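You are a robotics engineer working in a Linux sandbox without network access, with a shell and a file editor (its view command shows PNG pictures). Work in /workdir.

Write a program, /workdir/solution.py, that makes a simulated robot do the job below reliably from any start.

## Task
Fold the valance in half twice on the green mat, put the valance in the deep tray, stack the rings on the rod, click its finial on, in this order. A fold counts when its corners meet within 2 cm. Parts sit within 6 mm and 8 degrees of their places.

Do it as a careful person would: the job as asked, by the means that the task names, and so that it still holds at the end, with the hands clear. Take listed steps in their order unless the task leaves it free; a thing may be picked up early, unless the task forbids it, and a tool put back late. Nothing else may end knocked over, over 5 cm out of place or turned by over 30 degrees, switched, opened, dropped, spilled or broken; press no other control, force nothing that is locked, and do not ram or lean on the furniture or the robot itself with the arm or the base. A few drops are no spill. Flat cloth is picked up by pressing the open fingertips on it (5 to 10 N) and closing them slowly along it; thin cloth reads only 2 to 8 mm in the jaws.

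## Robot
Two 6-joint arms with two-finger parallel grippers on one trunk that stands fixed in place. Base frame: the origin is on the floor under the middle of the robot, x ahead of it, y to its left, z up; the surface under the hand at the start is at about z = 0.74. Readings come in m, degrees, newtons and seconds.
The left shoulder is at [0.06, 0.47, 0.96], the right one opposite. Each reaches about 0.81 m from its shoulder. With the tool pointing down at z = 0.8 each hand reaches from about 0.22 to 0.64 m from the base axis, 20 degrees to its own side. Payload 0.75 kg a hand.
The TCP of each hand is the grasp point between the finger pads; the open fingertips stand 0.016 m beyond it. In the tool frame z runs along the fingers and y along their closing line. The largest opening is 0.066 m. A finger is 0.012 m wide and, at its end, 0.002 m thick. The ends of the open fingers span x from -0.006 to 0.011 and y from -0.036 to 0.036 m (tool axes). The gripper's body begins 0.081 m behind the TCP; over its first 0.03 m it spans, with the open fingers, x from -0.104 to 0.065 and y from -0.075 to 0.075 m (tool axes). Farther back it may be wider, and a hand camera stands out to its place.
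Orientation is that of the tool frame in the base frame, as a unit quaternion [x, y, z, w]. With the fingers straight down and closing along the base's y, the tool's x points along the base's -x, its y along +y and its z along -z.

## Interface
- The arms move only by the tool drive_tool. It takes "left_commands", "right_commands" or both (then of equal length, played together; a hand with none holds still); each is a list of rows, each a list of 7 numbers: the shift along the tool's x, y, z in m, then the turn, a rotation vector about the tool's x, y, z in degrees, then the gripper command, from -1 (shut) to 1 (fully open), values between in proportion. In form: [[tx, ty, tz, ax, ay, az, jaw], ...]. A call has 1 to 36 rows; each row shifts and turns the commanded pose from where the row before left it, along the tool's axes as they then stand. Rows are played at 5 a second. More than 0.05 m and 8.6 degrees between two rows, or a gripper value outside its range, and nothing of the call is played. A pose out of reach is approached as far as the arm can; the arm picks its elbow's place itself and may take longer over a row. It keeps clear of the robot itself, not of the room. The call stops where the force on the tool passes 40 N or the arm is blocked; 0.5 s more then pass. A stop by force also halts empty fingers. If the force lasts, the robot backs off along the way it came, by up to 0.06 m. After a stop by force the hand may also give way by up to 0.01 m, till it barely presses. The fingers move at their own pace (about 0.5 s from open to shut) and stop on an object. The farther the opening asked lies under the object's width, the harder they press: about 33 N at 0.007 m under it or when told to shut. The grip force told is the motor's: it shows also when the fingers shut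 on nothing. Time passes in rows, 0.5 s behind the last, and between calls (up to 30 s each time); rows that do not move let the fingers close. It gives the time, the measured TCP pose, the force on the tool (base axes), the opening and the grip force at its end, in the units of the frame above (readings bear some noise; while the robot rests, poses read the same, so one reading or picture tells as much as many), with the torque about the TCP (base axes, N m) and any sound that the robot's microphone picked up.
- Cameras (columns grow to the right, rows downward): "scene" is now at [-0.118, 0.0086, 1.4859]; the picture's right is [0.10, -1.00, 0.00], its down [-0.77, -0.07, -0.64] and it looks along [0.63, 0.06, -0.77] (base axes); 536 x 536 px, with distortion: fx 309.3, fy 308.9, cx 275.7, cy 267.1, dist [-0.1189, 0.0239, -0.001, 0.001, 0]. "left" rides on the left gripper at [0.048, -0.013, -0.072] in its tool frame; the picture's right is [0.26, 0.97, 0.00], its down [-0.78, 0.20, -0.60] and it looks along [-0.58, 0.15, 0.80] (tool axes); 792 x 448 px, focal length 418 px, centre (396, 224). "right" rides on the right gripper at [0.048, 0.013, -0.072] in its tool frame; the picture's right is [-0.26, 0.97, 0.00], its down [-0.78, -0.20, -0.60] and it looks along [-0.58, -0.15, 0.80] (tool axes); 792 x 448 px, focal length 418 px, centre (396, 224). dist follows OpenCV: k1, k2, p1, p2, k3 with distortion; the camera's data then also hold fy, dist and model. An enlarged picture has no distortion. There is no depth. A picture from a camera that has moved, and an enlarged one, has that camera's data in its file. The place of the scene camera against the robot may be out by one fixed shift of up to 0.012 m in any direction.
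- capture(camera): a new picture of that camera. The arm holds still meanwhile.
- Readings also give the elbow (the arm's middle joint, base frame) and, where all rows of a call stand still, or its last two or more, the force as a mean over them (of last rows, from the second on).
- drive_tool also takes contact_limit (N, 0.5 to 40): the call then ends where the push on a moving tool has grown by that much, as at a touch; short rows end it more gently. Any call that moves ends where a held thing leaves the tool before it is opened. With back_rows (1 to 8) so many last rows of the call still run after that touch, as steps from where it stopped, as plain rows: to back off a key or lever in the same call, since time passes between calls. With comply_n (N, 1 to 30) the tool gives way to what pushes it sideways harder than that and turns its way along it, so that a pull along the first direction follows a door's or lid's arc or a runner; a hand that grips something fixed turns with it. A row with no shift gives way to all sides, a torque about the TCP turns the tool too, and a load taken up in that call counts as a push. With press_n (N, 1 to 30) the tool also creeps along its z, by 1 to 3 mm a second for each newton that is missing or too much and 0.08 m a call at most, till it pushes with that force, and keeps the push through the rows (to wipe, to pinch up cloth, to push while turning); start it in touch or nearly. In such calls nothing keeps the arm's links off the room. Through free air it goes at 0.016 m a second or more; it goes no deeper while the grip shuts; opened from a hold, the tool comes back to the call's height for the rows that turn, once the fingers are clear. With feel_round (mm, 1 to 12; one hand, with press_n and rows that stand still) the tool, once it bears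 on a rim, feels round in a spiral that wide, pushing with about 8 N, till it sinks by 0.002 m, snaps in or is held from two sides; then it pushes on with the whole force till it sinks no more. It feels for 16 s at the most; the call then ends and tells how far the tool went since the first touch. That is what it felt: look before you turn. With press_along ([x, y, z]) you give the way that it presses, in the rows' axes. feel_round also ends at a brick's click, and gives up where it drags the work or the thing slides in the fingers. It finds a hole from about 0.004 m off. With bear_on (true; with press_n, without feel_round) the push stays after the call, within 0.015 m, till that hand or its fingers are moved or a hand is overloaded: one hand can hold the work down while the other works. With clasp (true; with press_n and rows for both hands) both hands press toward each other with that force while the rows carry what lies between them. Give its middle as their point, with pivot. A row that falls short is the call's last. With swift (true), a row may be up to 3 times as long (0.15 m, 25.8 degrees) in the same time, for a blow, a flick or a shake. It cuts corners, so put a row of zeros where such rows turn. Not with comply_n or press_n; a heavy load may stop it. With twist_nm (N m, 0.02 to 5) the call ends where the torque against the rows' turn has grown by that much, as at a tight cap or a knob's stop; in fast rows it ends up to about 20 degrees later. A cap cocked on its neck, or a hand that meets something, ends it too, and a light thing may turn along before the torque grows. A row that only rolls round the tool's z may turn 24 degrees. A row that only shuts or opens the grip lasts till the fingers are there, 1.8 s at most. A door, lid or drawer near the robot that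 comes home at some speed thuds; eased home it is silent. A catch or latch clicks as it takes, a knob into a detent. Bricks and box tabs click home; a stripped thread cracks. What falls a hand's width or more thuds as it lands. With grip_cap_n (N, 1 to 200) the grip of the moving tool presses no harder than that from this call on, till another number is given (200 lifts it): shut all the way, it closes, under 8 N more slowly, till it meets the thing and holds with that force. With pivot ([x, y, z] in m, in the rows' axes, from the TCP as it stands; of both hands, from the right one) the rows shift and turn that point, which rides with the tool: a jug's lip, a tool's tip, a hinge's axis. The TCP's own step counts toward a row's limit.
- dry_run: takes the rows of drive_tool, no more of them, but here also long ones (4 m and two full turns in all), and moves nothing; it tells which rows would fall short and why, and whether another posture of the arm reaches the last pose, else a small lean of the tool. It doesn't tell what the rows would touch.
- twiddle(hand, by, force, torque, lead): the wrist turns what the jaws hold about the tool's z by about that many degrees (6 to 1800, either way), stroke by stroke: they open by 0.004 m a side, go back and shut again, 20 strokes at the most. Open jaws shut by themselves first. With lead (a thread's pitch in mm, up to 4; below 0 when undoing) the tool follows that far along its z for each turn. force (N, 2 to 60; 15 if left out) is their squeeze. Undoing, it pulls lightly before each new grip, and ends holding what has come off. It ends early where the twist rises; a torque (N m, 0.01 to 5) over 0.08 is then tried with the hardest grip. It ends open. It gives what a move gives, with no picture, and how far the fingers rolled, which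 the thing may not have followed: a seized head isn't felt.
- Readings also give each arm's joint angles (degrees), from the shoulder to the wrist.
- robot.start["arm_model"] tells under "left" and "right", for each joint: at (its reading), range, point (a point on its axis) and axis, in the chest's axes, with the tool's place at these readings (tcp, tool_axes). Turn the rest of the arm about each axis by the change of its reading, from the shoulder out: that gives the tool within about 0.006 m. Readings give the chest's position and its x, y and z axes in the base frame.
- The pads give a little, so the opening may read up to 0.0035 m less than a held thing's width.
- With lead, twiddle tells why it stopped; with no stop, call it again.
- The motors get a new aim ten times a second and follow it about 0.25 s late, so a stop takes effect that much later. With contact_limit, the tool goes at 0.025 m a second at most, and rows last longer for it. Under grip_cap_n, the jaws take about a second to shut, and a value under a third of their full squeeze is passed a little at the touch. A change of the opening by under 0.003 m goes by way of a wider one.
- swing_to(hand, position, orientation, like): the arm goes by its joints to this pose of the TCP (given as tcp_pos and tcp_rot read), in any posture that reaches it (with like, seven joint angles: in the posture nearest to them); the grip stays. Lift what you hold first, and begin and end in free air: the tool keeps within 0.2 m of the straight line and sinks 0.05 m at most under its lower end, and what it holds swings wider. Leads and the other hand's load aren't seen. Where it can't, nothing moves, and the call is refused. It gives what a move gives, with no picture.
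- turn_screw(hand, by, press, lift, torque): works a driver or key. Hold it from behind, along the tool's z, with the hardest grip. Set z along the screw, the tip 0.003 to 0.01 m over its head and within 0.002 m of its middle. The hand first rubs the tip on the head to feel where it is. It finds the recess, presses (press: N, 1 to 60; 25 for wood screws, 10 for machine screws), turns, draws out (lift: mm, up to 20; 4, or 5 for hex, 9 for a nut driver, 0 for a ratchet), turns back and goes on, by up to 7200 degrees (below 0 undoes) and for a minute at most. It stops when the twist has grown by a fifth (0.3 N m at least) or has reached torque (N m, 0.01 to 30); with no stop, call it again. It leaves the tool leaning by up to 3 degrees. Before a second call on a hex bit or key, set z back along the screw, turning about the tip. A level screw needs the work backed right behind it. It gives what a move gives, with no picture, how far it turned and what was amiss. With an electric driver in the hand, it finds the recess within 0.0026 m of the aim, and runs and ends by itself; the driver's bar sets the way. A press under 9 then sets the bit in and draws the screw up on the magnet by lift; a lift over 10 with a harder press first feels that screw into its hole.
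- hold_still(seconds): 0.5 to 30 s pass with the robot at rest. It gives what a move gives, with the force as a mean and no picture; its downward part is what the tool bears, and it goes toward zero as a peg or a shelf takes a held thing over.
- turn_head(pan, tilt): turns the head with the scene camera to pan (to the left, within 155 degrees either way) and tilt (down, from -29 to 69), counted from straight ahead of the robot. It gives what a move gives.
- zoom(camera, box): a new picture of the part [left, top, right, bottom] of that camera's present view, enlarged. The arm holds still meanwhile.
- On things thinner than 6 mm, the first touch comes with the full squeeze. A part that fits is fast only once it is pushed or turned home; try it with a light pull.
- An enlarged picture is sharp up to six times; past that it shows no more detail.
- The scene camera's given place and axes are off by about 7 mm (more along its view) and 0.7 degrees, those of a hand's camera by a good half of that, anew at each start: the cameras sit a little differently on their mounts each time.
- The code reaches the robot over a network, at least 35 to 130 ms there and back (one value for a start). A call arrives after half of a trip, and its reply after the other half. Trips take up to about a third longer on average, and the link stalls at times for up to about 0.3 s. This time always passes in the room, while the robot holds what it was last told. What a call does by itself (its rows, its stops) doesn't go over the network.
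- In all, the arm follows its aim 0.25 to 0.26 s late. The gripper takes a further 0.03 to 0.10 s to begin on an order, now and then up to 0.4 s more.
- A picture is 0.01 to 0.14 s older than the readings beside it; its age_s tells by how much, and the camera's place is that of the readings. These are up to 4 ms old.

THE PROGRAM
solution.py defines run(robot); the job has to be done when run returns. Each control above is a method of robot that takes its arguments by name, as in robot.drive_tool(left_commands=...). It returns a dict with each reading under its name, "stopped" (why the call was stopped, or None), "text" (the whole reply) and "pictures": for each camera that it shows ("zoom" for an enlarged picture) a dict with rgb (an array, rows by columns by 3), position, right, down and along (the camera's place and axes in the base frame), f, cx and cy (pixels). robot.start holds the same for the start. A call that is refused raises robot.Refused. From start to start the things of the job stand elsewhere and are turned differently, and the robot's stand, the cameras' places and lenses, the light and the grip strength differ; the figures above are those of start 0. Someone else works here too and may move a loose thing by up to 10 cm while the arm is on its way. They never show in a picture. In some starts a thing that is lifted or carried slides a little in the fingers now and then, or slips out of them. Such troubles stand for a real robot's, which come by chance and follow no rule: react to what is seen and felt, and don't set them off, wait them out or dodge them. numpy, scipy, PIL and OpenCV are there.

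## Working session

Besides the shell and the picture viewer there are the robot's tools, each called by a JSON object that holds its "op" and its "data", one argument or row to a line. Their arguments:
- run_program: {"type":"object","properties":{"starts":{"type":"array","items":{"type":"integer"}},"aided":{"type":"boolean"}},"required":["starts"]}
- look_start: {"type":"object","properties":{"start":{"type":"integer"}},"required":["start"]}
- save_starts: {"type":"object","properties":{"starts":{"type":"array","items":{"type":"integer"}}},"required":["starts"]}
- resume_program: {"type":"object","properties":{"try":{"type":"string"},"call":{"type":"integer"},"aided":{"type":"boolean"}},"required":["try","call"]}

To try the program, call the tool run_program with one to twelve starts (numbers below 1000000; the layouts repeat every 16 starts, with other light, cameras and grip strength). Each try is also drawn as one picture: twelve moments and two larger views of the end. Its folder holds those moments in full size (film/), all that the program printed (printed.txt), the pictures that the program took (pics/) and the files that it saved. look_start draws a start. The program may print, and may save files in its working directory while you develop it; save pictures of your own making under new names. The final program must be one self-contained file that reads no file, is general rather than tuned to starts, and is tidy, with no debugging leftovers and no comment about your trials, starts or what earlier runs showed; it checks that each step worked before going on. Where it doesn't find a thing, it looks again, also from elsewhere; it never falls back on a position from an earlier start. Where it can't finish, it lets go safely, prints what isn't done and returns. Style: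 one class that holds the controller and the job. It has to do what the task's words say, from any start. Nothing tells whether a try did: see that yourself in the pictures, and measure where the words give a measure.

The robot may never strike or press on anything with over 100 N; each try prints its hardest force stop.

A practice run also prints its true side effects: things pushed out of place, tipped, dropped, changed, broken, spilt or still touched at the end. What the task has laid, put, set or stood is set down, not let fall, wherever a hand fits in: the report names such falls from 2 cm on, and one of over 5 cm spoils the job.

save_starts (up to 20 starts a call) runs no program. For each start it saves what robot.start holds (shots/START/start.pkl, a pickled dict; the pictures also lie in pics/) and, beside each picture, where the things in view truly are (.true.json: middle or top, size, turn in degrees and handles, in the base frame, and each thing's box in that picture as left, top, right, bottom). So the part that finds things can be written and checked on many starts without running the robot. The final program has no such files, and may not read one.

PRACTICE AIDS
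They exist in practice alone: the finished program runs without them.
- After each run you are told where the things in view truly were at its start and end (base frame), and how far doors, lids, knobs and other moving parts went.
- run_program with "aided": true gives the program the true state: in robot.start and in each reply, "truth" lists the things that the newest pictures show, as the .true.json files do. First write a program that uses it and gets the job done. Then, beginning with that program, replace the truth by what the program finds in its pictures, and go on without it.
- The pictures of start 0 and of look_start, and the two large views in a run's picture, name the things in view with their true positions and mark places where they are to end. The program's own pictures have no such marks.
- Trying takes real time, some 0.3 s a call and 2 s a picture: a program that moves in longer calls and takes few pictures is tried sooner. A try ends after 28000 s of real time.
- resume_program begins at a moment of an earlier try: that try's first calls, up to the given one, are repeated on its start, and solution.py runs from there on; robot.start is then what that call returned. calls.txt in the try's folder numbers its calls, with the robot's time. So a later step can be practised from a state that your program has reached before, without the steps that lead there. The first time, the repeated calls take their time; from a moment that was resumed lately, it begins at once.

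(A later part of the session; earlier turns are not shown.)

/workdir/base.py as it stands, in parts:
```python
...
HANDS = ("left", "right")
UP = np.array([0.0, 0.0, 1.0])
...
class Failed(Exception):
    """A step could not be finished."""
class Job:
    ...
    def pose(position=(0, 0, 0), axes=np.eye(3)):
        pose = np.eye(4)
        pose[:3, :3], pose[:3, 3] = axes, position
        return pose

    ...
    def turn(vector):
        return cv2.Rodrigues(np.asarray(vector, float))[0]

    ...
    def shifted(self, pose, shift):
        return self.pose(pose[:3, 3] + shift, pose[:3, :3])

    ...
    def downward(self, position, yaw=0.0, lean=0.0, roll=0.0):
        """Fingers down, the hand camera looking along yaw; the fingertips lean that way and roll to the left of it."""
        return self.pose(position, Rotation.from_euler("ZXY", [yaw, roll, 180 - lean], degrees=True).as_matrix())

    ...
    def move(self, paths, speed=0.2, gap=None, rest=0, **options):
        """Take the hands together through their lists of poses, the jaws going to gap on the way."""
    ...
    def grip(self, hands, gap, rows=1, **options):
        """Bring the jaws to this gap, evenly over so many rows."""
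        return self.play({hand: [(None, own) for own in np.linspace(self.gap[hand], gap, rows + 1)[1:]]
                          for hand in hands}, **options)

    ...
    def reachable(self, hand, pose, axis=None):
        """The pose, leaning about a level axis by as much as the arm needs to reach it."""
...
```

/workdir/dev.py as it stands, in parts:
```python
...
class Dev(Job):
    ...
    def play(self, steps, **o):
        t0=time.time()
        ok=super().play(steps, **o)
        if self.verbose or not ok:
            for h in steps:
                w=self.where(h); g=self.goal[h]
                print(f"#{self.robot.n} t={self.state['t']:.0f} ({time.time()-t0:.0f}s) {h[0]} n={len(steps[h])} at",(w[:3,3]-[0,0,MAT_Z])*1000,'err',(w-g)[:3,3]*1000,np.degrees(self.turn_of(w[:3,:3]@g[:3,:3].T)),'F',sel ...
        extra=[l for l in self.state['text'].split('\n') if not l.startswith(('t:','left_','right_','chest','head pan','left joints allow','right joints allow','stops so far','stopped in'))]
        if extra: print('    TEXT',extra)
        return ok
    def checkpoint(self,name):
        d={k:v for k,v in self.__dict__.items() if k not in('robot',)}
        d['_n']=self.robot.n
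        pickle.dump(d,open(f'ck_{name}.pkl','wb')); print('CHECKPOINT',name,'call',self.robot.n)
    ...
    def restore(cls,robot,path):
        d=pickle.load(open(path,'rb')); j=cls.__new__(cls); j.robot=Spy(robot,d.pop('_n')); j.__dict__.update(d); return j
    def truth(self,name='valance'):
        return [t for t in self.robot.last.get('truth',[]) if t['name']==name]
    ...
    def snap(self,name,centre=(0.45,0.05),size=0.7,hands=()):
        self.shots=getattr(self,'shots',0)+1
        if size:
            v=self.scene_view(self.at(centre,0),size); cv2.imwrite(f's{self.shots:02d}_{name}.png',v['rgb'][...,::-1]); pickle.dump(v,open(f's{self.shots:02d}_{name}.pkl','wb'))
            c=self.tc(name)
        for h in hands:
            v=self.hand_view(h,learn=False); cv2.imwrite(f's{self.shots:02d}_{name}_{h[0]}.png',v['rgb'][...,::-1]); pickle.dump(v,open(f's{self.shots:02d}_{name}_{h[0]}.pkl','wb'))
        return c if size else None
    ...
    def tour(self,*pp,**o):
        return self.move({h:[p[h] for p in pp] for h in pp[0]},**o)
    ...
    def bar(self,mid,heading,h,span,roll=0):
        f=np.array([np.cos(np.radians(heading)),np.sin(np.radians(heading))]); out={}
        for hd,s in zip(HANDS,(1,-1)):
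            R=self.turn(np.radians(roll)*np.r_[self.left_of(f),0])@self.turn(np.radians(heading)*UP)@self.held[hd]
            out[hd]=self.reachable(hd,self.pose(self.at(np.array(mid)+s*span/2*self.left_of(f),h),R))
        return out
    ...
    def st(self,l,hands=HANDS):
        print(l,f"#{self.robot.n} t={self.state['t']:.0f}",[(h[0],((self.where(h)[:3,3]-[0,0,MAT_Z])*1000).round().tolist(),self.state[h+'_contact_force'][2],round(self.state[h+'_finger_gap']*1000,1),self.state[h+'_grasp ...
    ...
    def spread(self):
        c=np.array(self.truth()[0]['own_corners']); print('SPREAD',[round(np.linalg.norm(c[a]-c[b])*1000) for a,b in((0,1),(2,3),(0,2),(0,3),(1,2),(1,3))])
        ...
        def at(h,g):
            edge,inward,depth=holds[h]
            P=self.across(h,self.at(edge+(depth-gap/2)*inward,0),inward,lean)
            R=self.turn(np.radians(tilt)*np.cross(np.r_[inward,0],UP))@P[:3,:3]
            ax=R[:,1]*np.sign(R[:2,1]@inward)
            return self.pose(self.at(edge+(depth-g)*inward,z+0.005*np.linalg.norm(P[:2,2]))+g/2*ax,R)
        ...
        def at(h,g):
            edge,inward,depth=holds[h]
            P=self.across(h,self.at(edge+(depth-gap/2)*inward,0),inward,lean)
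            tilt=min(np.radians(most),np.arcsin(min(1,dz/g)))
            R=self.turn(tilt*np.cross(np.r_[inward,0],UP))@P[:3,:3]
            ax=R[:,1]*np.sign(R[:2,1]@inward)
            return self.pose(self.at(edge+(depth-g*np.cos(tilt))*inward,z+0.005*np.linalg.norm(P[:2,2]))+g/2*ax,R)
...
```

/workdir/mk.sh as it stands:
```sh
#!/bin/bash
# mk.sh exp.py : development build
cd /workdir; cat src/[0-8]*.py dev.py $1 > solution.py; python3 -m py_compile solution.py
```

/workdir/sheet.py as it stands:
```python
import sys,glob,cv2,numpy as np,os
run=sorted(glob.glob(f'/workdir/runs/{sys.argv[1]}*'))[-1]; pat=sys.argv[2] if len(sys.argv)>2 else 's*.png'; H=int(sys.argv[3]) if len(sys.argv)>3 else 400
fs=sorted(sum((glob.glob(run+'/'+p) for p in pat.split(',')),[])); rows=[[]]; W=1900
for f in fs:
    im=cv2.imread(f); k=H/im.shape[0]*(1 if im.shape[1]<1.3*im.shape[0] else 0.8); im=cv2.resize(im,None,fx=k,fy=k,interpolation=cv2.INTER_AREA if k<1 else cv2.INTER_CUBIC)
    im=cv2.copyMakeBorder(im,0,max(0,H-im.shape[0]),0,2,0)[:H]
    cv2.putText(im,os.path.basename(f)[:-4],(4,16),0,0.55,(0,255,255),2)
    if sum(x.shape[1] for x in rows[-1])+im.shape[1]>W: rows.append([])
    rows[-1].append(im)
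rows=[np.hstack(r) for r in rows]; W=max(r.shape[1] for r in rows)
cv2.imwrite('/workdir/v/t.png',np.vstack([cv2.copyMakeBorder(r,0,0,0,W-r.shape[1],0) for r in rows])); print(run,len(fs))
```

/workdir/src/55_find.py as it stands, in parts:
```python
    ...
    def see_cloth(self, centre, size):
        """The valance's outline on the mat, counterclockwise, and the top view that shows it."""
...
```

```bash
cd /workdir; python3 -c "
import pickle,json
s=pickle.load(open('shots/0/start.pkl','rb'))
for h in ('left','right'):
    m=s['arm_model'][h]; print(h,m['at'],m['range'])
for t in json.load(open('shots/0/pics/000_scene.true.json'))['things']: print(str(t)[:330])
"; cat runs/028_start0/printed.txt; cat runs/028_start0/calls.txt | tail -28 | cut -c1-150
```

```text
left [15.95, -13.35, 0.01, 99.59, 0.08, 94.8, 15.88] [[-175.0, 175.0], [-104.0, 70.0], [0.0, 0.0], [2.0, 178.0], [-175.0, 175.0], [-105.0, 126.0], [-175.0, 175.0]]
right [58.92, 52.91, 0.0, 24.46, 0.13, 104.05, 58.38] [[-175.0, 175.0], [-104.0, 70.0], [0.0, 0.0], [2.0, 178.0], [-175.0, 175.0], [-105.0, 126.0], [-175.0, 175.0]]
{'name': 'valance', 'centre': [0.434, 0.061, 0.746], 'corners': [[0.263, 0.102, 0.751], [0.331, -0.185, 0.745], [0.615, 0.067, 0.745], [0.553, 0.305, 0.742]], 'top_z': 0.766, 'own_corners': [[0.379, 0.039, 0.742], [0.331, -0.185, 0.745], [0.425, 0.087, 0.754], [0.553, 0.305, 0.742]], 'lies_open': 0.6, 'box': [209, 238, 365, 332]
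{'name': 'green mat', 'top': [0.612, 0.069, 0.74], 'size': [1.218, 0.821], 'yaw': -90.0}
{'name': 'order tray', 'top': [0.427, -0.34, 0.745], 'size': [0.23, 0.29], 'yaw': -102.0}
{'name': 'curtain ring rod', 'centre': [0.562, 0.37, 0.785], 'size': [0.08, 0.08, 0.09], 'yaw': -88.0, 'tilt': 0, 'foot_top_z': [0.74, 0.829], 'box': [178, 224, 202, 253]}
{'name': 'curtain ring', 'centre': [0.291, 0.534, 0.745], 'size': [0.042, 0.042, 0.01], 'yaw': 118.0, 'tilt': 0, 'foot_top_z': [0.74, 0.75], 'box': [103, 301, 119, 314]}
{'name': 'curtain ring', 'centre': [0.272, 0.398, 0.75], 'size': [0.042, 0.042, 0.01], 'yaw': 27.0, 'tilt': 0, 'foot_top_z': [0.745, 0.755], 'box': [144, 310, 160, 324]}
{'name': 'curtain ring', 'centre': [0.337, 0.41, 0.75], 'size': [0.042, 0.042, 0.01], 'yaw': -87.0, 'tilt': 0, 'foot_top_z': [0.745, 0.755], 'box': [148, 291, 163, 303]}
{'name': 'curtain ring', 'centre': [0.424, 0.552, 0.745], 'size': [0.042, 0.042, 0.01], 'yaw': 167.0, 'tilt': 0, 'foot_top_z': [0.74, 0.75], 'box': [116, 265, 130, 276]}
{'name': 'curtain ring', 'centre': [0.554, 0.462, 0.745], 'size': [0.042, 0.042, 0.01], 'yaw': -69.0, 'tilt': 0, 'foot_top_z': [0.74, 0.75], 'box': [156, 238, 169, 248]}
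{'name': 'ball finial', 'centre': [0.478, 0.454, 0.755], 'size': [0.034, 0.034, 0.031], 'yaw': -60.0, 'tilt': 0, 'foot_top_z': [0.74, 0.771], 'box': [152, 253, 163, 265]}
{'name': 'curtain ring tray', 'centre': [0.337, 0.375, 0.744], 'size': [0.15, 0.21, 0.009], 'yaw': -87.0, 'tilt': 0, 'foot_top_z': [0.74, 0.749], 'box': [132, 270, 200, 333]}
{'name': 'deep tray', 'centre': [0.427, -0.34, 0.755], 'size': [0.24, 0.3, 0.03], 'yaw': -102.0, 'tilt': 0, 'foot_top_z': [0.74, 0.77], 'box': [368, 252, 463, 349]}
on #53 t=86 [('l', [451.0, 199.0, 151.0], -0.9, 23.8, 0.0), ('r', [277.0, 31.0, 2.0], 5.3, 39.4, 0.1)]
dragged #54 t=87 [('l', [451.0, 199.0, 151.0], -0.2, 23.8, 0.1), ('r', [306.0, 35.0, 2.0], 1.8, 39.4, 0.0)]
down #57 t=92 [('l', [473.0, 32.0, 2.0], 4.6, 39.7, 0.3), ('r', [261.0, 30.0, 1.0], 7.4, 39.4, 0.0)]
shut #59 t=98 [('l', [475.0, 30.0, 2.0], 3.6, 2.4, 7.1), ('r', [264.0, 33.0, 1.0], 7.9, 2.4, 8.1)]
0.21214542973290695
lift #62 t=100 [('l', [474.0, 32.0, 201.0], -1.6, 2.4, 7.3), ('r', [265.0, 33.0, 198.0], -1.4, 2.4, 7.6)]
TRUTH lift [[267, 9, 21], [262, 17, 37], [268, 19, 33], [276, 53, 41]] top 0.954 open 0.09 
hang #66 t=103 [('l', [474.0, 130.0, 186.0], -0.7, 2.4, 6.6), ('r', [265.0, 132.0, 188.0], 0.5, 2.4, 7.5)]
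CHECKPOINT hang call 66
laid #67 t=107 [('l', [474.0, -55.0, 17.0], 0.0, 2.4, 7.1), ('r', [262.0, -51.0, 13.0], -0.9, 2.4, 7.0)]
TRUTH laid [[266, 118, 1], [258, 107, 3], [256, 110, 4], [268, 106, 6]] top 0.77 open 0.26 
TRUTH done [[266, 118, 1], [258, 108, 3], [256, 110, 4], [268, 106, 6]] top 0.767 open 0.26 
SPREAD [13, 13, 13, 13, 3, 11]
CHECKPOINT fold2 call 73
46 72.0 s drive_tool
47 73.3 s drive_tool
48 75.2 s drive_tool
49 78.2 s drive_tool
50 78.3 s zoom
51 81.7 s drive_tool
52 84.5 s drive_tool
53 85.7 s drive_tool
54 87.4 s drive_tool
55 89.0 s drive_tool
56 91.0 s drive_tool
57 92.2 s drive_tool
58 95.3 s drive_tool
59 97.5 s drive_tool
60 97.6 s capture
61 97.7 s capture
62 100.5 s drive_tool
63 100.5 s zoom
64 100.6 s capture
65 100.8 s capture
66 103.2 s drive_tool
67 107.0 s drive_tool
68 107.0 s zoom
69 108.4 s drive_tool
70 110.2 s drive_tool
71 112.6 s drive_tool
72 116.0 s drive_tool
73 116.0 s zoom
```

```bash
cd /workdir; cat > e26.py <<'E'
def run(robot):
    j=Dev.restore(robot,'/workdir/runs/028_start0/ck_hang.pkl'); j.verbose=False
    span=0.2121; y=0.02
    j.tour(j.bar((0.37,0.08),-90,0.22,span),j.bar((0.36,0.04),-45,0.22,span),j.bar((0.30,y),0,0.22,span),j.bar((0.235,y),0,0.19,span),speed=0.15,rest=4); j.st('hang')
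    j.snap('hang',(0.45,0.03),0.7,HANDS)
    j.tour(*[j.bar((0.235+a,y),0,h,span) for a,h in((0.012,0.16),(0.09,0.10),(0.15,0.045),(0.18,0.014))],speed=0.1)
    j.st('laid')
    j.grip(HANDS,0.028,2)
    j.tour(j.bar((0.445,y),0,0.025,span),j.bar((0.445,y),0,0.1,span),speed=0.1)
    j.move({h:j.downward(j.at((0.33,0.25*s),0.2),30*s) for h,s in zip(HANDS,(1,-1))})
    j.snap('done',(0.35,0.02),0.35); j.spread()
    j.checkpoint('fold2')
E
./mk.sh e26.py
```

```text
(no output)
```

{"op": "resume_program", "data": {
  "try": "028_start0",
  "call": 66,
  "aided": true
}}

```text
start 0: the program ran to its end; ended at 110 s after 9 calls; force stops 0; side effects: none; picture: runs/033_start0/film.png
truly, at the start (base frame, m): valance middle [0.434, 0.061, 0.746], its own corners [[0.379, 0.039, 0.742], [0.331, -0.185, 0.745], [0.425, 0.087, 0.754], [0.553, 0.305, 0.742]], 60% lying open; green mat top [0.612, 0.069, 0.74], turned -90.0 degrees; order tray top [0.427, -0.34, 0.745], turned -102.0 degrees; curtain ring rod middle [0.562, 0.37, 0.785], turned -88.0 degrees; curtain ring middle [0.291, 0.534, 0.745], turned 118.0 degrees; curtain ring middle [0.272, 0.398, 0.75], turned 27.0 degrees; curtain ring middle [0.337, 0.41, 0.75], turned -87.0 degrees; curtain ring middle [0.424, 0.552, 0.745], turned 167.0 degrees; curtain ring middle [0.554, 0.462, 0.745], turned -69.0 degrees; ball finial middle [0.478, 0.454, 0.755], turned -60.0 degrees; curtain ring tray middle [0.337, 0.375, 0.744], turned -87.0 degrees; deep tray middle [0.427, -0.34, 0.755], turned -102.0 degrees
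truly, at the end (base frame, m): valance middle [0.335, 0.053, 0.755], its own corners [[0.296, -0.062, 0.741], [0.294, -0.052, 0.741], [0.282, -0.046, 0.746], [0.275, -0.037, 0.742]], 19% lying open; green mat top [0.612, 0.069, 0.74], turned -90.0 degrees; order tray top [0.427, -0.34, 0.745], turned -102.0 degrees; curtain ring rod middle [0.562, 0.37, 0.785], turned -88.0 degrees; curtain ring middle [0.291, 0.534, 0.745], turned 118.0 degrees; curtain ring middle [0.272, 0.398, 0.75], turned 27.0 degrees; curtain ring middle [0.337, 0.41, 0.75], turned -87.0 degrees; curtain ring middle [0.424, 0.552, 0.745], turned 167.0 degrees; curtain ring middle [0.554, 0.462, 0.745], turned -69.0 degrees; ball finial middle [0.478, 0.454, 0.755], turned -60.0 degrees; curtain ring tray middle [0.337, 0.375, 0.744], turned -87.0 degrees; deep tray middle [0.427, -0.34, 0.755], turned -102.0 degrees
#67 t=106 (13s) l n=23 at [388.3 116.2 219.4] err [0. 0. 0.] [0. 0. 0.] F [3.3, -3.2, -0.4] gap 2.4 7.2  
#67 t=106 (13s) r n=23 at [288.5 -47.6 219.5] err [0. 0. 0.] [0. 0. 0.] F [1.6, 3.0, 1.0] gap 2.4 7.6  
    TEXT ['right hand out of reach, approached as far as the arm can: row 12 (row 12: joint 6 at its end (1 is at the shoulder); short by 0.003 m and 2.0 degrees)']
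hang #67 t=106 [('l', [388.0, 116.0, 219.0], -0.4, 2.4, 7.2), ('r', [288.0, -48.0, 219.0], 1.0, 2.4, 7.6)]
TRUTH hang [[295, -65, 42], [286, -64, 56], [288, -59, 52], [283, -40, 63]] top 0.973 open 0.1 
#71 t=107 (4s) l n=21 at [369.8 114.9 229.1] err [0. 0. 0.] [0. 0. 0.] F [2.9, -2.4, 1.5] gap 2.4 7.0  
#71 t=107 (4s) r n=21 at [288.3 -48.2 221.3] err [0. 0. 0.] [0. 0. 0.] F [0.9, 2.6, -0.3] gap 2.4 7.2  
    TEXT ['right hand out of reach, approached as far as the arm can: row 1 (row 1: joint 6 at its end (1 is at the shoulder); short by 0.01 m and 5.0 degrees)']
laid #71 t=107 [('l', [370.0, 115.0, 229.0], 1.5, 2.4, 7.0), ('r', [288.0, -48.0, 221.0], -0.3, 2.4, 7.2)]
#73 t=110 (2s) l n=17 at [375.1 114.  227.6] err [0. 0. 0.] [0. 0. 0.] F [0.2, -0.2, 1.0] gap 28.4 0.1  
#73 t=110 (2s) r n=17 at [288.5 -49.6 221.4] err [0. 0. 0.] [0. 0. 0.] F [0.8, 1.3, 0.6] gap 28.4 0.0  
    TEXT ['right hand out of reach, approached as far as the arm can: row 1 (row 1: joint 6 at its end (1 is at the shoulder); short by 0.017 m and 3.0 degrees)']
#74 t=110 (1s) l n=13 at [375.9 124.9 232.5] err [0. 0. 0.] [0. 0. 0.] F [2.3, -2.5, -0.1] gap 28.4 0.1  
#74 t=110 (1s) r n=13 at [289.  -49.  221.3] err [0. 0. 0.] [0. 0. 0.] F [2.2, 2.2, 0.8] gap 28.4 0.0  
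    TEXT ['right hand out of reach, approached as far as the arm can: row 1 (row 1: joint 6 at its end (1 is at the shoulder); short by 0.021 m and 7.0 degrees)']
TRUTH done [[294, -66, 1], [292, -56, 1], [280, -50, 6], [273, -41, 2]] top 0.778 open 0.19 
SPREAD [10, 12, 22, 33, 14, 24]
CHECKPOINT fold2 call 75
```

```bash
cd /workdir; python3 sheet.py 033 's*.png' 450
```

```text
/workdir/runs/033_start0 4
```

View /workdir/v/t.png

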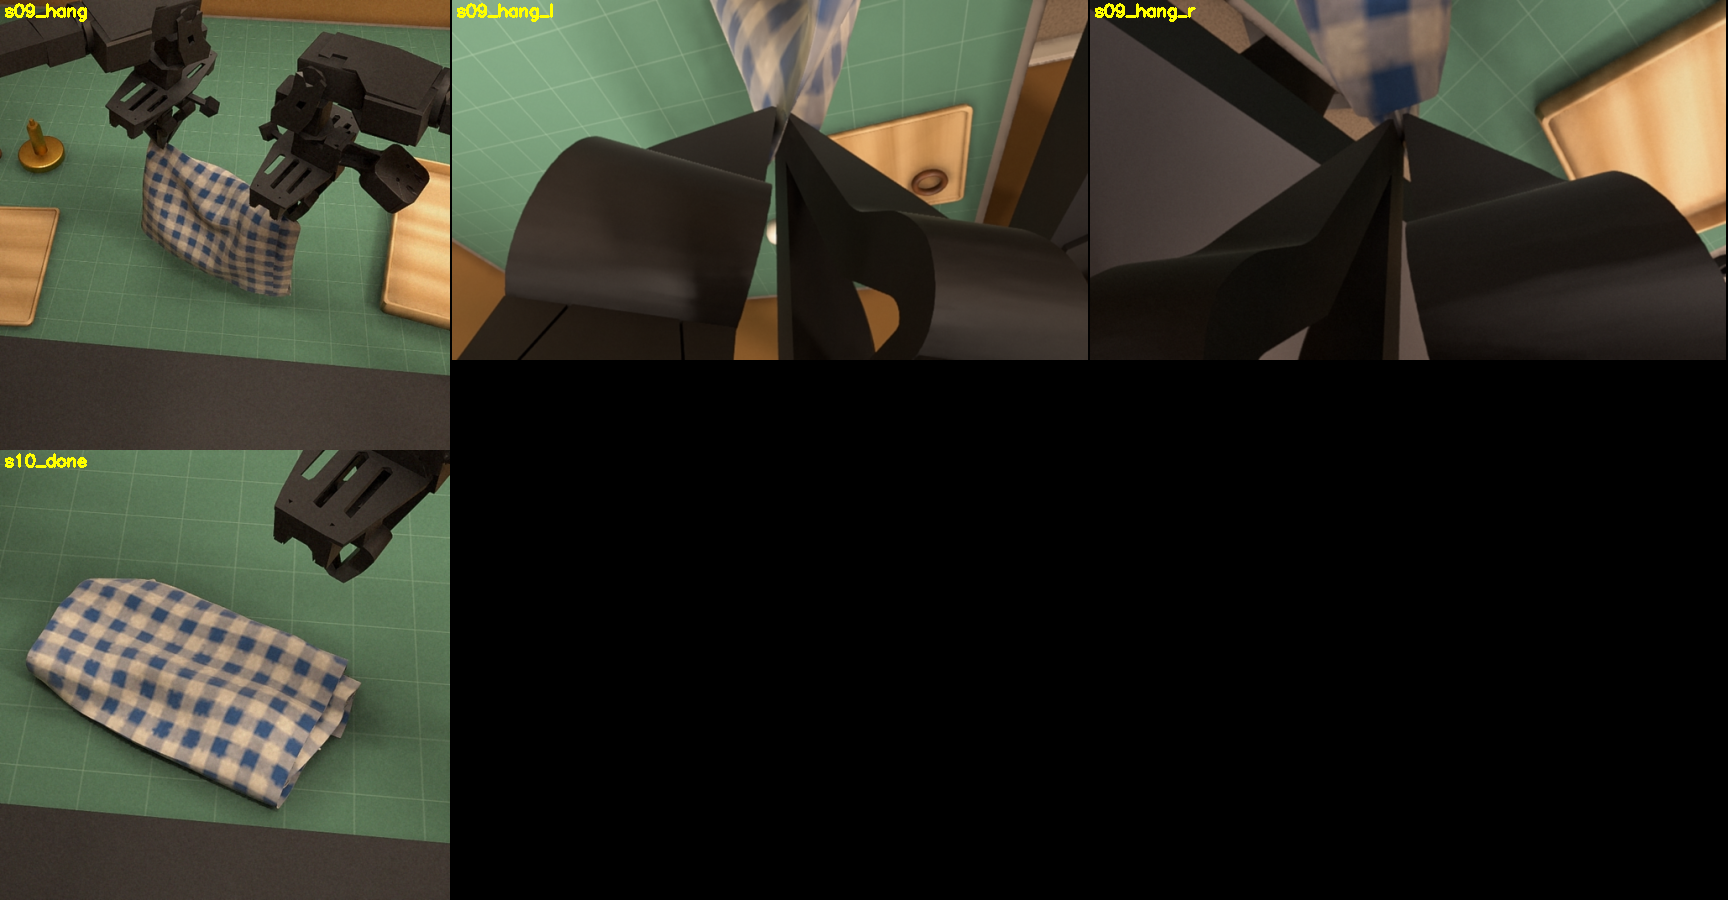

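```bash
cd /workdir; python3 - <<'E'
s=open('dev.py').read()
s=s.replace("        if extra: print('    TEXT',extra)\n","        if extra: print('    TEXT',extra)\n        if 'out of reach' in self.state['text']: raise Failed('reach')\n")
open('dev.py','w').write(s)
E
cat > e27.py <<'E'
def run(robot):
    j=Dev.restore(robot,'/workdir/runs/028_start0/ck_hang.pkl'); j.verbose=False
    span=0.2121; x=0.369; y0=0.018
    j.tour(j.bar((x,y0+0.192),-90,0.185,span),speed=0.12,rest=4); j.st('hang'); j.snap('hang',(0.45,0.15),0.6)
    j.tour(*[j.bar((x,y0+a),-90,h,span) for a,h in((0.18,0.16),(0.102,0.10),(0.042,0.045),(0.012,0.014))],speed=0.1)
    j.grip(HANDS,0.028,2)
    j.tour(j.bar((x,y0-0.018),-90,0.025,span),j.bar((x,y0-0.018),-90,0.1,span),speed=0.1)
    T=np.array([0.425,-0.344]); u=np.array([np.sin(np.radians(12)),np.cos(np.radians(12))])
    P=lambda p,h,yaw=-12:j.downward(j.at(p,h),yaw)
    j.move({'left':j.downward(j.at((0.45,0.3),0.2),0),'right':j.downward(j.at((0.3,-0.15),0.15),90)})
    w=T+0.1175*u
    j.move({'right':[P(w,0.12),P(w,0.05)]},gap=0.024)
    j.move({'right':P(w,0.016)},speed=0.08)
    j.grip(['right'],0.0,3,grip_cap_n=200)
    j.move({'right':P((0.372,y0-0.035),0.016,0)},speed=0.1,rest=2)
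    j.grip(['right'],0.02,2)
    j.move({'right':[P((0.372,y0-0.035),0.1,0),P((0.4,-0.25),0.15,0)]},speed=0.15)
    j.snap('done',(0.38,0.0),0.5); j.spread(); print(j.truth('order tray'))
    k=j.see_cloth((0.38,0.1),0.4); o=k['outline']
    for xx in (0.275,0.32,0.37,0.42,0.475): print(xx,o[np.abs(o[:,0]-xx)<0.001][:,1].min())
    print(o.min(0),o.max(0))
    j.checkpoint('fold2')
E
./mk.sh e27.py
```

```text
(no output)
```

{"op": "resume_program", "data": {
  "try": "028_start0",
  "call": 66,
  "aided": true
}}

```text
start 0: the program ran to its end; ended at 130 s after 14 calls; force stops 0; side effects: none; picture: runs/034_start0/film.png
truly, at the start (base frame, m): valance middle [0.434, 0.061, 0.746], its own corners [[0.379, 0.039, 0.742], [0.331, -0.185, 0.745], [0.425, 0.087, 0.754], [0.553, 0.305, 0.742]], 60% lying open; green mat top [0.612, 0.069, 0.74], turned -90.0 degrees; order tray top [0.427, -0.34, 0.745], turned -102.0 degrees; curtain ring rod middle [0.562, 0.37, 0.785], turned -88.0 degrees; curtain ring middle [0.291, 0.534, 0.745], turned 118.0 degrees; curtain ring middle [0.272, 0.398, 0.75], turned 27.0 degrees; curtain ring middle [0.337, 0.41, 0.75], turned -87.0 degrees; curtain ring middle [0.424, 0.552, 0.745], turned 167.0 degrees; curtain ring middle [0.554, 0.462, 0.745], turned -69.0 degrees; ball finial middle [0.478, 0.454, 0.755], turned -60.0 degrees; curtain ring tray middle [0.337, 0.375, 0.744], turned -87.0 degrees; deep tray middle [0.427, -0.34, 0.755], turned -102.0 degrees
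truly, at the end (base frame, m): valance middle [0.376, 0.114, 0.745], its own corners [[0.264, 0.202, 0.741], [0.26, 0.196, 0.742], [0.256, 0.198, 0.743], [0.267, 0.191, 0.746]], 25% lying open; green mat top [0.612, 0.069, 0.74], turned -90.0 degrees; order tray top [0.377, -0.131, 0.745], turned -90.0 degrees; curtain ring rod middle [0.562, 0.37, 0.785], turned -88.0 degrees; curtain ring middle [0.291, 0.534, 0.745], turned 118.0 degrees; curtain ring middle [0.272, 0.398, 0.75], turned 27.0 degrees; curtain ring middle [0.337, 0.41, 0.75], turned -87.0 degrees; curtain ring middle [0.424, 0.552, 0.745], turned 167.0 degrees; curtain ring middle [0.554, 0.462, 0.745], turned -69.0 degrees; ball finial middle [0.478, 0.454, 0.755], turned -60.0 degrees; deep tray middle [0.377, -0.131, 0.755], turned -90.0 degrees; curtain ring tray middle [0.337, 0.375, 0.744], turned -87.0 degrees; bobbin cover middle [0.445, -0.575, 0.758], turned -90.0 degrees; bobbin case middle [0.35, -0.57, 0.747], turned -90.0 degrees; thread guide post middle [0.51, -0.57, 0.766], turned -90.0 degrees; pin rack middle [0.47, -0.605, 0.749], turned -90.0 degrees
hang #67 t=105 [('l', [474.0, 210.0, 186.0], -0.7, 2.4, 7.3), ('r', [264.0, 210.0, 186.0], -0.4, 2.4, 7.2)]
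TRUTH hang [[265, 204, 8], [259, 213, 24], [263, 214, 21], [269, 224, 36]] top 0.94 open 0.08 
TRUTH done [[262, 198, 1], [258, 192, 2], [254, 194, 3], [265, 187, 6]] top 0.767 open 0.25 
SPREAD [7, 13, 9, 12, 5, 9]
[{'name': 'order tray', 'top': [0.377, -0.131, 0.745], 'size': [0.23, 0.29], 'yaw': -90.0}]
0.275 0.02049999999999999
0.32 0.02049999999999999
0.37 0.01849999999999999
0.42 0.01949999999999999
0.475 0.017499999999999988
[0.3 0. ] [0.5 0.2]
CHECKPOINT fold2 call 80
```

```bash
cd /workdir; python3 sheet.py 034 's*.png' 600
```

```text
/workdir/runs/034_start0 2
```

View /workdir/v/t.png

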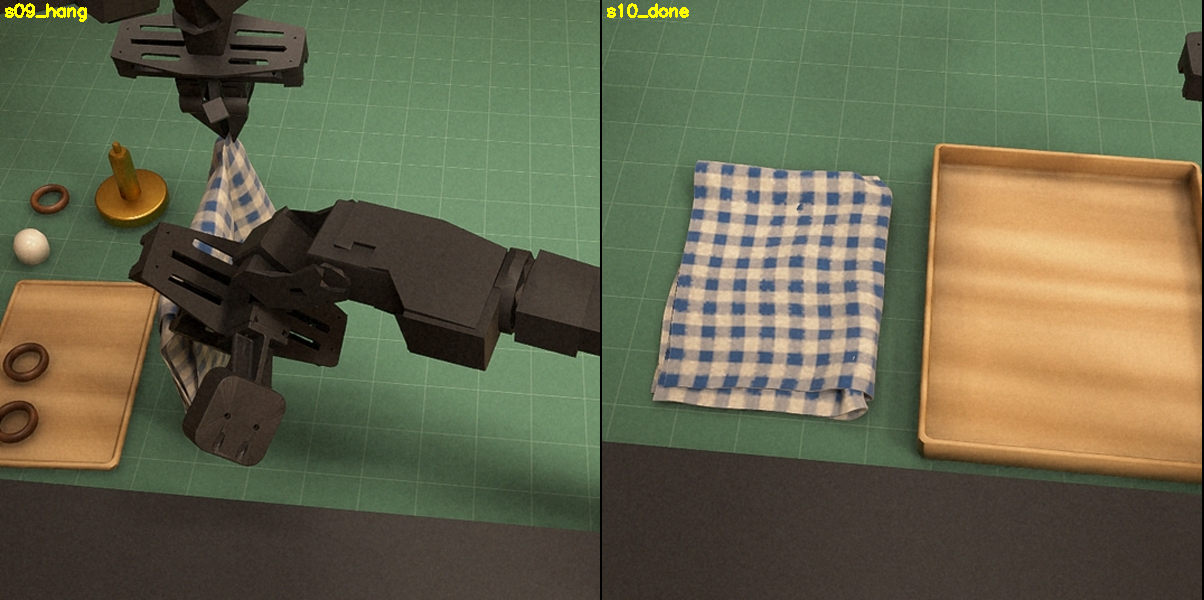

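```bash
cd /workdir; cat >> dev.py <<'E'
    def scoop3(self,holds,depth=0.02,out=0.006,tilt=23,z=0.0,cap=12,rows=7,travel=1.0,end=0.006):
        # holds: hand -> (edge, inward, yaw)
        t=np.radians(tilt); gap=(depth+out)/np.cos(t)
        def at(h,g):
            edge,inward,yaw=holds[h]
            R=self.turn(t*np.cross(np.r_[inward,0],UP))@self.downward((0,0,0),yaw)[:3,:3]
            ax=R[:,1]*np.sign(R[:2,1]@inward)
            P=self.pose(self.at(edge+(-out+travel*(gap-g)*np.cos(t))*inward,z+0.002*np.sin(t))+g/2*ax,R)
            return self.reachable(h,P,ax*np.sign(np.cross(P[:3,3]-self.shoulder[h],UP)@ax))
        self.move({h:[self.shifted(at(h,gap),k*UP) for k in (0.09,0.04)] for h in holds},gap=gap,grip_cap_n=200)
        self.move({h:at(h,gap) for h in holds},speed=0.05); self.st('down',holds); self.snap('down',(0,0),0,holds)
        G=np.linspace(gap,end,rows+1)[1:]
        if not self.play({h:[(at(h,g),g) for g in G] for h in holds}): self.play({h:[(at(h,end),end)]*2 for h in holds})
        self.grip(list(holds),0.0,3,grip_cap_n=cap); self.st('shut',holds); print([at(h,end)[:3,3]*1000-[0,0,740] for h in holds])
E
cat > e28.py <<'E'
def run(robot):
    j=Dev.restore(robot,'/workdir/runs/034_start0/ck_fold2.pkl'); j.verbose=False
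    y=np.array([0,1.])
    j.move({'left':j.downward(j.at((0.3,0.15),0.15),-120),'right':j.downward(j.at((0.45,-0.1),0.15),0)})
    j.scoop3({'left':(np.array([0.275,0.020]),y,180),'right':(np.array([0.473,0.018]),y,0)})
    j.snap('shut',(0,0),0,HANDS)
    def bar(yy,h,tilt=0):
        return {hd:j.reachable(hd,j.downward(j.at((x,yy),h),yaw)) for hd,x,yaw in (('left',0.274,180),('right',0.474,0))}
    j.tour(bar(0.04,0.08),bar(0.10,0.18),bar(0.08,0.23),bar(-0.02,0.23),speed=0.12); j.st('high'); j.snap('high',(0.45,0.0),0.6)
    a=-0.02
    j.tour(bar(a,0.19),speed=0.1,rest=3); j.st('hang'); j.snap('hang',(0.45,0.0),0.6,HANDS)
    j.tour(bar(a-0.012,0.165),bar(a-0.09,0.105),bar(a-0.15,0.05),bar(a-0.18,0.019),speed=0.1); j.st('laid')
    j.grip(HANDS,0.024,2)
    j.tour(bar(a-0.195,0.04),bar(a-0.195,0.1),speed=0.1)
    j.move({'left':j.downward(j.at((0.3,0.15),0.15),-120),'right':j.downward(j.at((0.45,-0.4),0.15),0)})
    j.snap('done',(0.38,-0.13),0.4); j.spread()
E
./mk.sh e28.py
```

```text
(no output)
```

{"op": "resume_program", "data": {
  "try": "034_start0",
  "call": 80,
  "aided": true
}}

```text
start 0: the program crashed; ended at 140 s after 6 calls; force stops 0; side effects: order tray is still touched; cafe curtain is still touched; picture: runs/035_start0/film.png
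truly, at the start (base frame, m): valance middle [0.434, 0.061, 0.746], its own corners [[0.379, 0.039, 0.742], [0.331, -0.185, 0.745], [0.425, 0.087, 0.754], [0.553, 0.305, 0.742]], 60% lying open; green mat top [0.612, 0.069, 0.74], turned -90.0 degrees; order tray top [0.427, -0.34, 0.745], turned -102.0 degrees; curtain ring rod middle [0.562, 0.37, 0.785], turned -88.0 degrees; curtain ring middle [0.291, 0.534, 0.745], turned 118.0 degrees; curtain ring middle [0.272, 0.398, 0.75], turned 27.0 degrees; curtain ring middle [0.337, 0.41, 0.75], turned -87.0 degrees; curtain ring middle [0.424, 0.552, 0.745], turned 167.0 degrees; curtain ring middle [0.554, 0.462, 0.745], turned -69.0 degrees; ball finial middle [0.478, 0.454, 0.755], turned -60.0 degrees; curtain ring tray middle [0.337, 0.375, 0.744], turned -87.0 degrees; deep tray middle [0.427, -0.34, 0.755], turned -102.0 degrees
truly, at the end (base frame, m): valance middle [0.377, 0.114, 0.745], its own corners [[0.264, 0.202, 0.741], [0.26, 0.196, 0.742], [0.257, 0.197, 0.743], [0.267, 0.19, 0.746]], 25% lying open; green mat top [0.612, 0.069, 0.74], turned -90.0 degrees; order tray top [0.377, -0.131, 0.745], turned -90.0 degrees; curtain ring rod middle [0.562, 0.37, 0.785], turned -88.0 degrees; curtain ring middle [0.272, 0.398, 0.75], turned 27.0 degrees; curtain ring middle [0.424, 0.552, 0.745], turned 167.0 degrees; curtain ring middle [0.554, 0.462, 0.745], turned -69.0 degrees; deep tray middle [0.377, -0.131, 0.755], turned -90.0 degrees; curtain ring tray middle [0.337, 0.375, 0.744], turned -87.0 degrees
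down #83 t=138 [('l', [274.0, 27.0, 9.0], 5.5, 27.5, 0.1), ('r', [474.0, 28.0, 8.0], 1.5, 28.1, 0.0)]
#86 t=140 (6s) l n=7 at [275.4  25.4   7.9] err [0. 0. 0.] [0. 0. 0.] F [-1.0, 0.5, 7.0] gap 24.8 0.1  
#86 t=140 (6s) r n=7 at [476.4  27.2   7.4] err [0. 0. 0.] [0. 0. 0.] F [3.7, 3.3, 1.0] gap 25.4 0.2  
    TEXT ["left hand out of reach, approached as far as the arm can: row 1 (row 1: the arm would meet the robot's body; short by 0.006 m and 1.0 degrees)"]
Traceback (most recent call last):
  File "solution.py", line 731, in run
    j.scoop3({'left':(np.array([0.275,0.020]),y,180),'right':(np.array([0.473,0.018]),y,0)})
    ~~~~~~~~^^^^^^^^^^^^^^^^^^^^^^^^^^^^^^^^^^^^^^^^^^^^^^^^^^^^^^^^^^^^^^^^^^^^^^^^^^^^^^^^
  File "solution.py", line 725, in scoop3
    if not self.play({h:[(at(h,g),g) for g in G] for h in holds}): self.play({h:[(at(h,end),end)]*2 for h in holds})
           ~~~~~~~~~^^^^^^^^^^^^^^^^^^^^^^^^^^^^^^^^^^^^^^^^^^^^^
  File "solution.py", line 563, in play
    if 'out of reach' in self.state['text']: raise Failed('reach')
                                             ^^^^^^^^^^^^^^^^^^^^^
<run_path>.Failed: reach
```

```bash
cd /workdir; python3 sheet.py 035 's*.png' 380
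```

```text
/workdir/runs/035_start0 2
```

View /workdir/v/t.png

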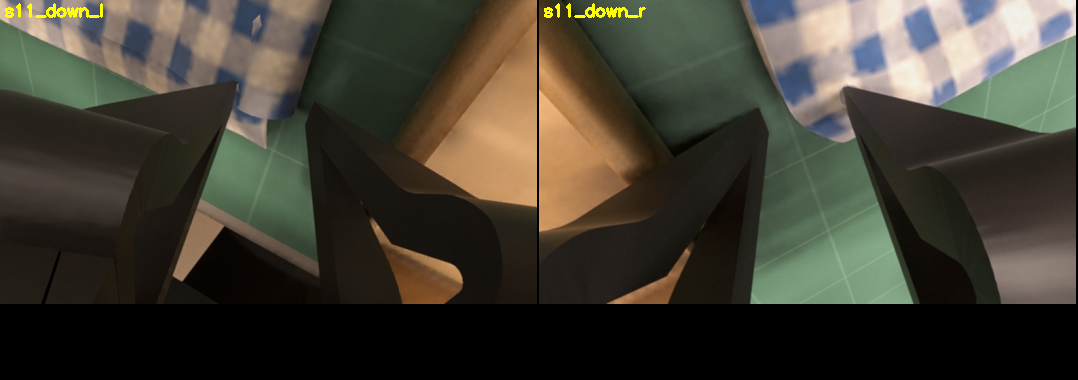

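```bash
cd /workdir; python3 - <<'E'
s=open('dev.py').read()
s=s.replace("            return self.reachable(h,P,ax*np.sign(np.cross(P[:3,3]-self.shoulder[h],UP)@ax))\n","            return P if h=='left' else self.reachable(h,P,ax*np.sign(np.cross(P[:3,3]-self.shoulder[h],UP)@ax))\n")
open('dev.py','w').write(s)
s=open('e28.py').read()
s=s.replace("y,0)})","y,0)},tilt=16,depth=0.019,out=0.005)")
s=s.replace("j.reachable(hd,j.downward(j.at((x,yy),h),yaw))","j.reachable(hd,j.downward(j.at((x,yy),h),yaw),np.array([-1.,0,0]) if hd=='left' else None)")
open('e28.py','w').write(s)
E
./mk.sh e28.py
```

```text
(no output)
```

{"op": "resume_program", "data": {
  "try": "034_start0",
  "call": 80,
  "aided": true
}}

```text
start 0: the program ran to its end; ended at 160 s after 21 calls; force stops 0; side effects: none; picture: runs/036_start0/film.png
truly, at the start (base frame, m): valance middle [0.434, 0.061, 0.746], its own corners [[0.379, 0.039, 0.742], [0.331, -0.185, 0.745], [0.425, 0.087, 0.754], [0.553, 0.305, 0.742]], 60% lying open; green mat top [0.612, 0.069, 0.74], turned -90.0 degrees; order tray top [0.427, -0.34, 0.745], turned -102.0 degrees; curtain ring rod middle [0.562, 0.37, 0.785], turned -88.0 degrees; curtain ring middle [0.291, 0.534, 0.745], turned 118.0 degrees; curtain ring middle [0.272, 0.398, 0.75], turned 27.0 degrees; curtain ring middle [0.337, 0.41, 0.75], turned -87.0 degrees; curtain ring middle [0.424, 0.552, 0.745], turned 167.0 degrees; curtain ring middle [0.554, 0.462, 0.745], turned -69.0 degrees; ball finial middle [0.478, 0.454, 0.755], turned -60.0 degrees; curtain ring tray middle [0.337, 0.375, 0.744], turned -87.0 degrees; deep tray middle [0.427, -0.34, 0.755], turned -102.0 degrees
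truly, at the end (base frame, m): valance middle [0.378, -0.131, 0.749], its own corners [[0.264, -0.054, 0.746], [0.264, -0.056, 0.748], [0.25, -0.051, 0.746], [0.253, -0.069, 0.75]], 27% lying open; green mat top [0.612, 0.069, 0.74], turned -90.0 degrees; order tray top [0.377, -0.131, 0.745], turned -90.0 degrees; curtain ring rod middle [0.562, 0.37, 0.785], turned -88.0 degrees; curtain ring middle [0.291, 0.534, 0.745], turned 118.0 degrees; curtain ring middle [0.272, 0.398, 0.75], turned 27.0 degrees; curtain ring middle [0.337, 0.41, 0.75], turned -87.0 degrees; curtain ring middle [0.424, 0.552, 0.745], turned 167.0 degrees; curtain ring middle [0.554, 0.462, 0.745], turned -69.0 degrees; ball finial middle [0.478, 0.454, 0.755], turned -60.0 degrees; thread guide post middle [0.51, -0.57, 0.766], turned -90.0 degrees; bobbin cover middle [0.445, -0.575, 0.758], turned -90.0 degrees; bobbin case middle [0.35, -0.57, 0.747], turned -90.0 degrees; pin rack middle [0.47, -0.605, 0.749], turned -90.0 degrees; spool pin middle [0.51, -0.64, 0.791], turned -90.0 degrees; curtain ring tray middle [0.337, 0.375, 0.744], turned -87.0 degrees
down #83 t=138 [('l', [273.0, 28.0, 3.0], 1.4, 25.4, 0.1), ('r', [475.0, 29.0, 8.0], 2.9, 25.4, 0.6)]
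#86 t=141 (7s) l n=7 at [278.2  32.3   6.9] err [0. 0. 0.] [0. 0. 0.] F [0.1, -1.5, 1.3] gap 5.7 2.5  stopped in row 7 (left hand): the held thing left the tool; the commanded pose is now the measured one
#86 t=141 (7s) r n=7 at [474.7  33.9   3.4] err [0. 0. 0.] [0. 0. 0.] F [0.6, -0.6, -0.1] gap 4.6 0.3  stopped in row 7 (left hand): the held thing left the tool; the commanded pose is now the measured one
shut #88 t=144 [('l', [277.0, 35.0, 7.0], 3.0, 4.3, 9.2), ('r', [476.0, 36.0, 8.0], -0.7, 2.2, 14.0)]
[array([275. ,  36.1,   1.4]), array([473. ,  34.1,   1.4])]
high #91 t=148 [('l', [274.0, -20.0, 242.0], -1.5, 4.1, 12.0), ('r', [477.0, -19.0, 250.0], -0.2, 2.2, 13.5)]
TRUTH high [[270, -40, 66], [270, -33, 75], [269, -32, 75], [273, -21, 95]] top 1.001 open 0.06 
hang #93 t=150 [('l', [276.0, -22.0, 201.0], 1.2, 4.1, 12.4), ('r', [477.0, -18.0, 207.0], -1.4, 2.2, 13.6)]
TRUTH hang [[271, -36, 25], [269, -28, 34], [270, -26, 34], [273, -13, 54]] top 0.959 open 0.07 
laid #97 t=154 [('l', [280.0, -206.0, 36.0], 1.1, 3.8, 11.2), ('r', [479.0, -194.0, 31.0], 1.0, 2.2, 14.2)]
TRUTH done [[262, -58, 6], [262, -60, 8], [248, -55, 6], [251, -73, 10]] top 0.777 open 0.27 
SPREAD [3, 19, 14, 19, 15, 17]
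```

```bash
cd /workdir; python3 sheet.py 036 's*.png' 380
```

```text
/workdir/runs/036_start0 9
```

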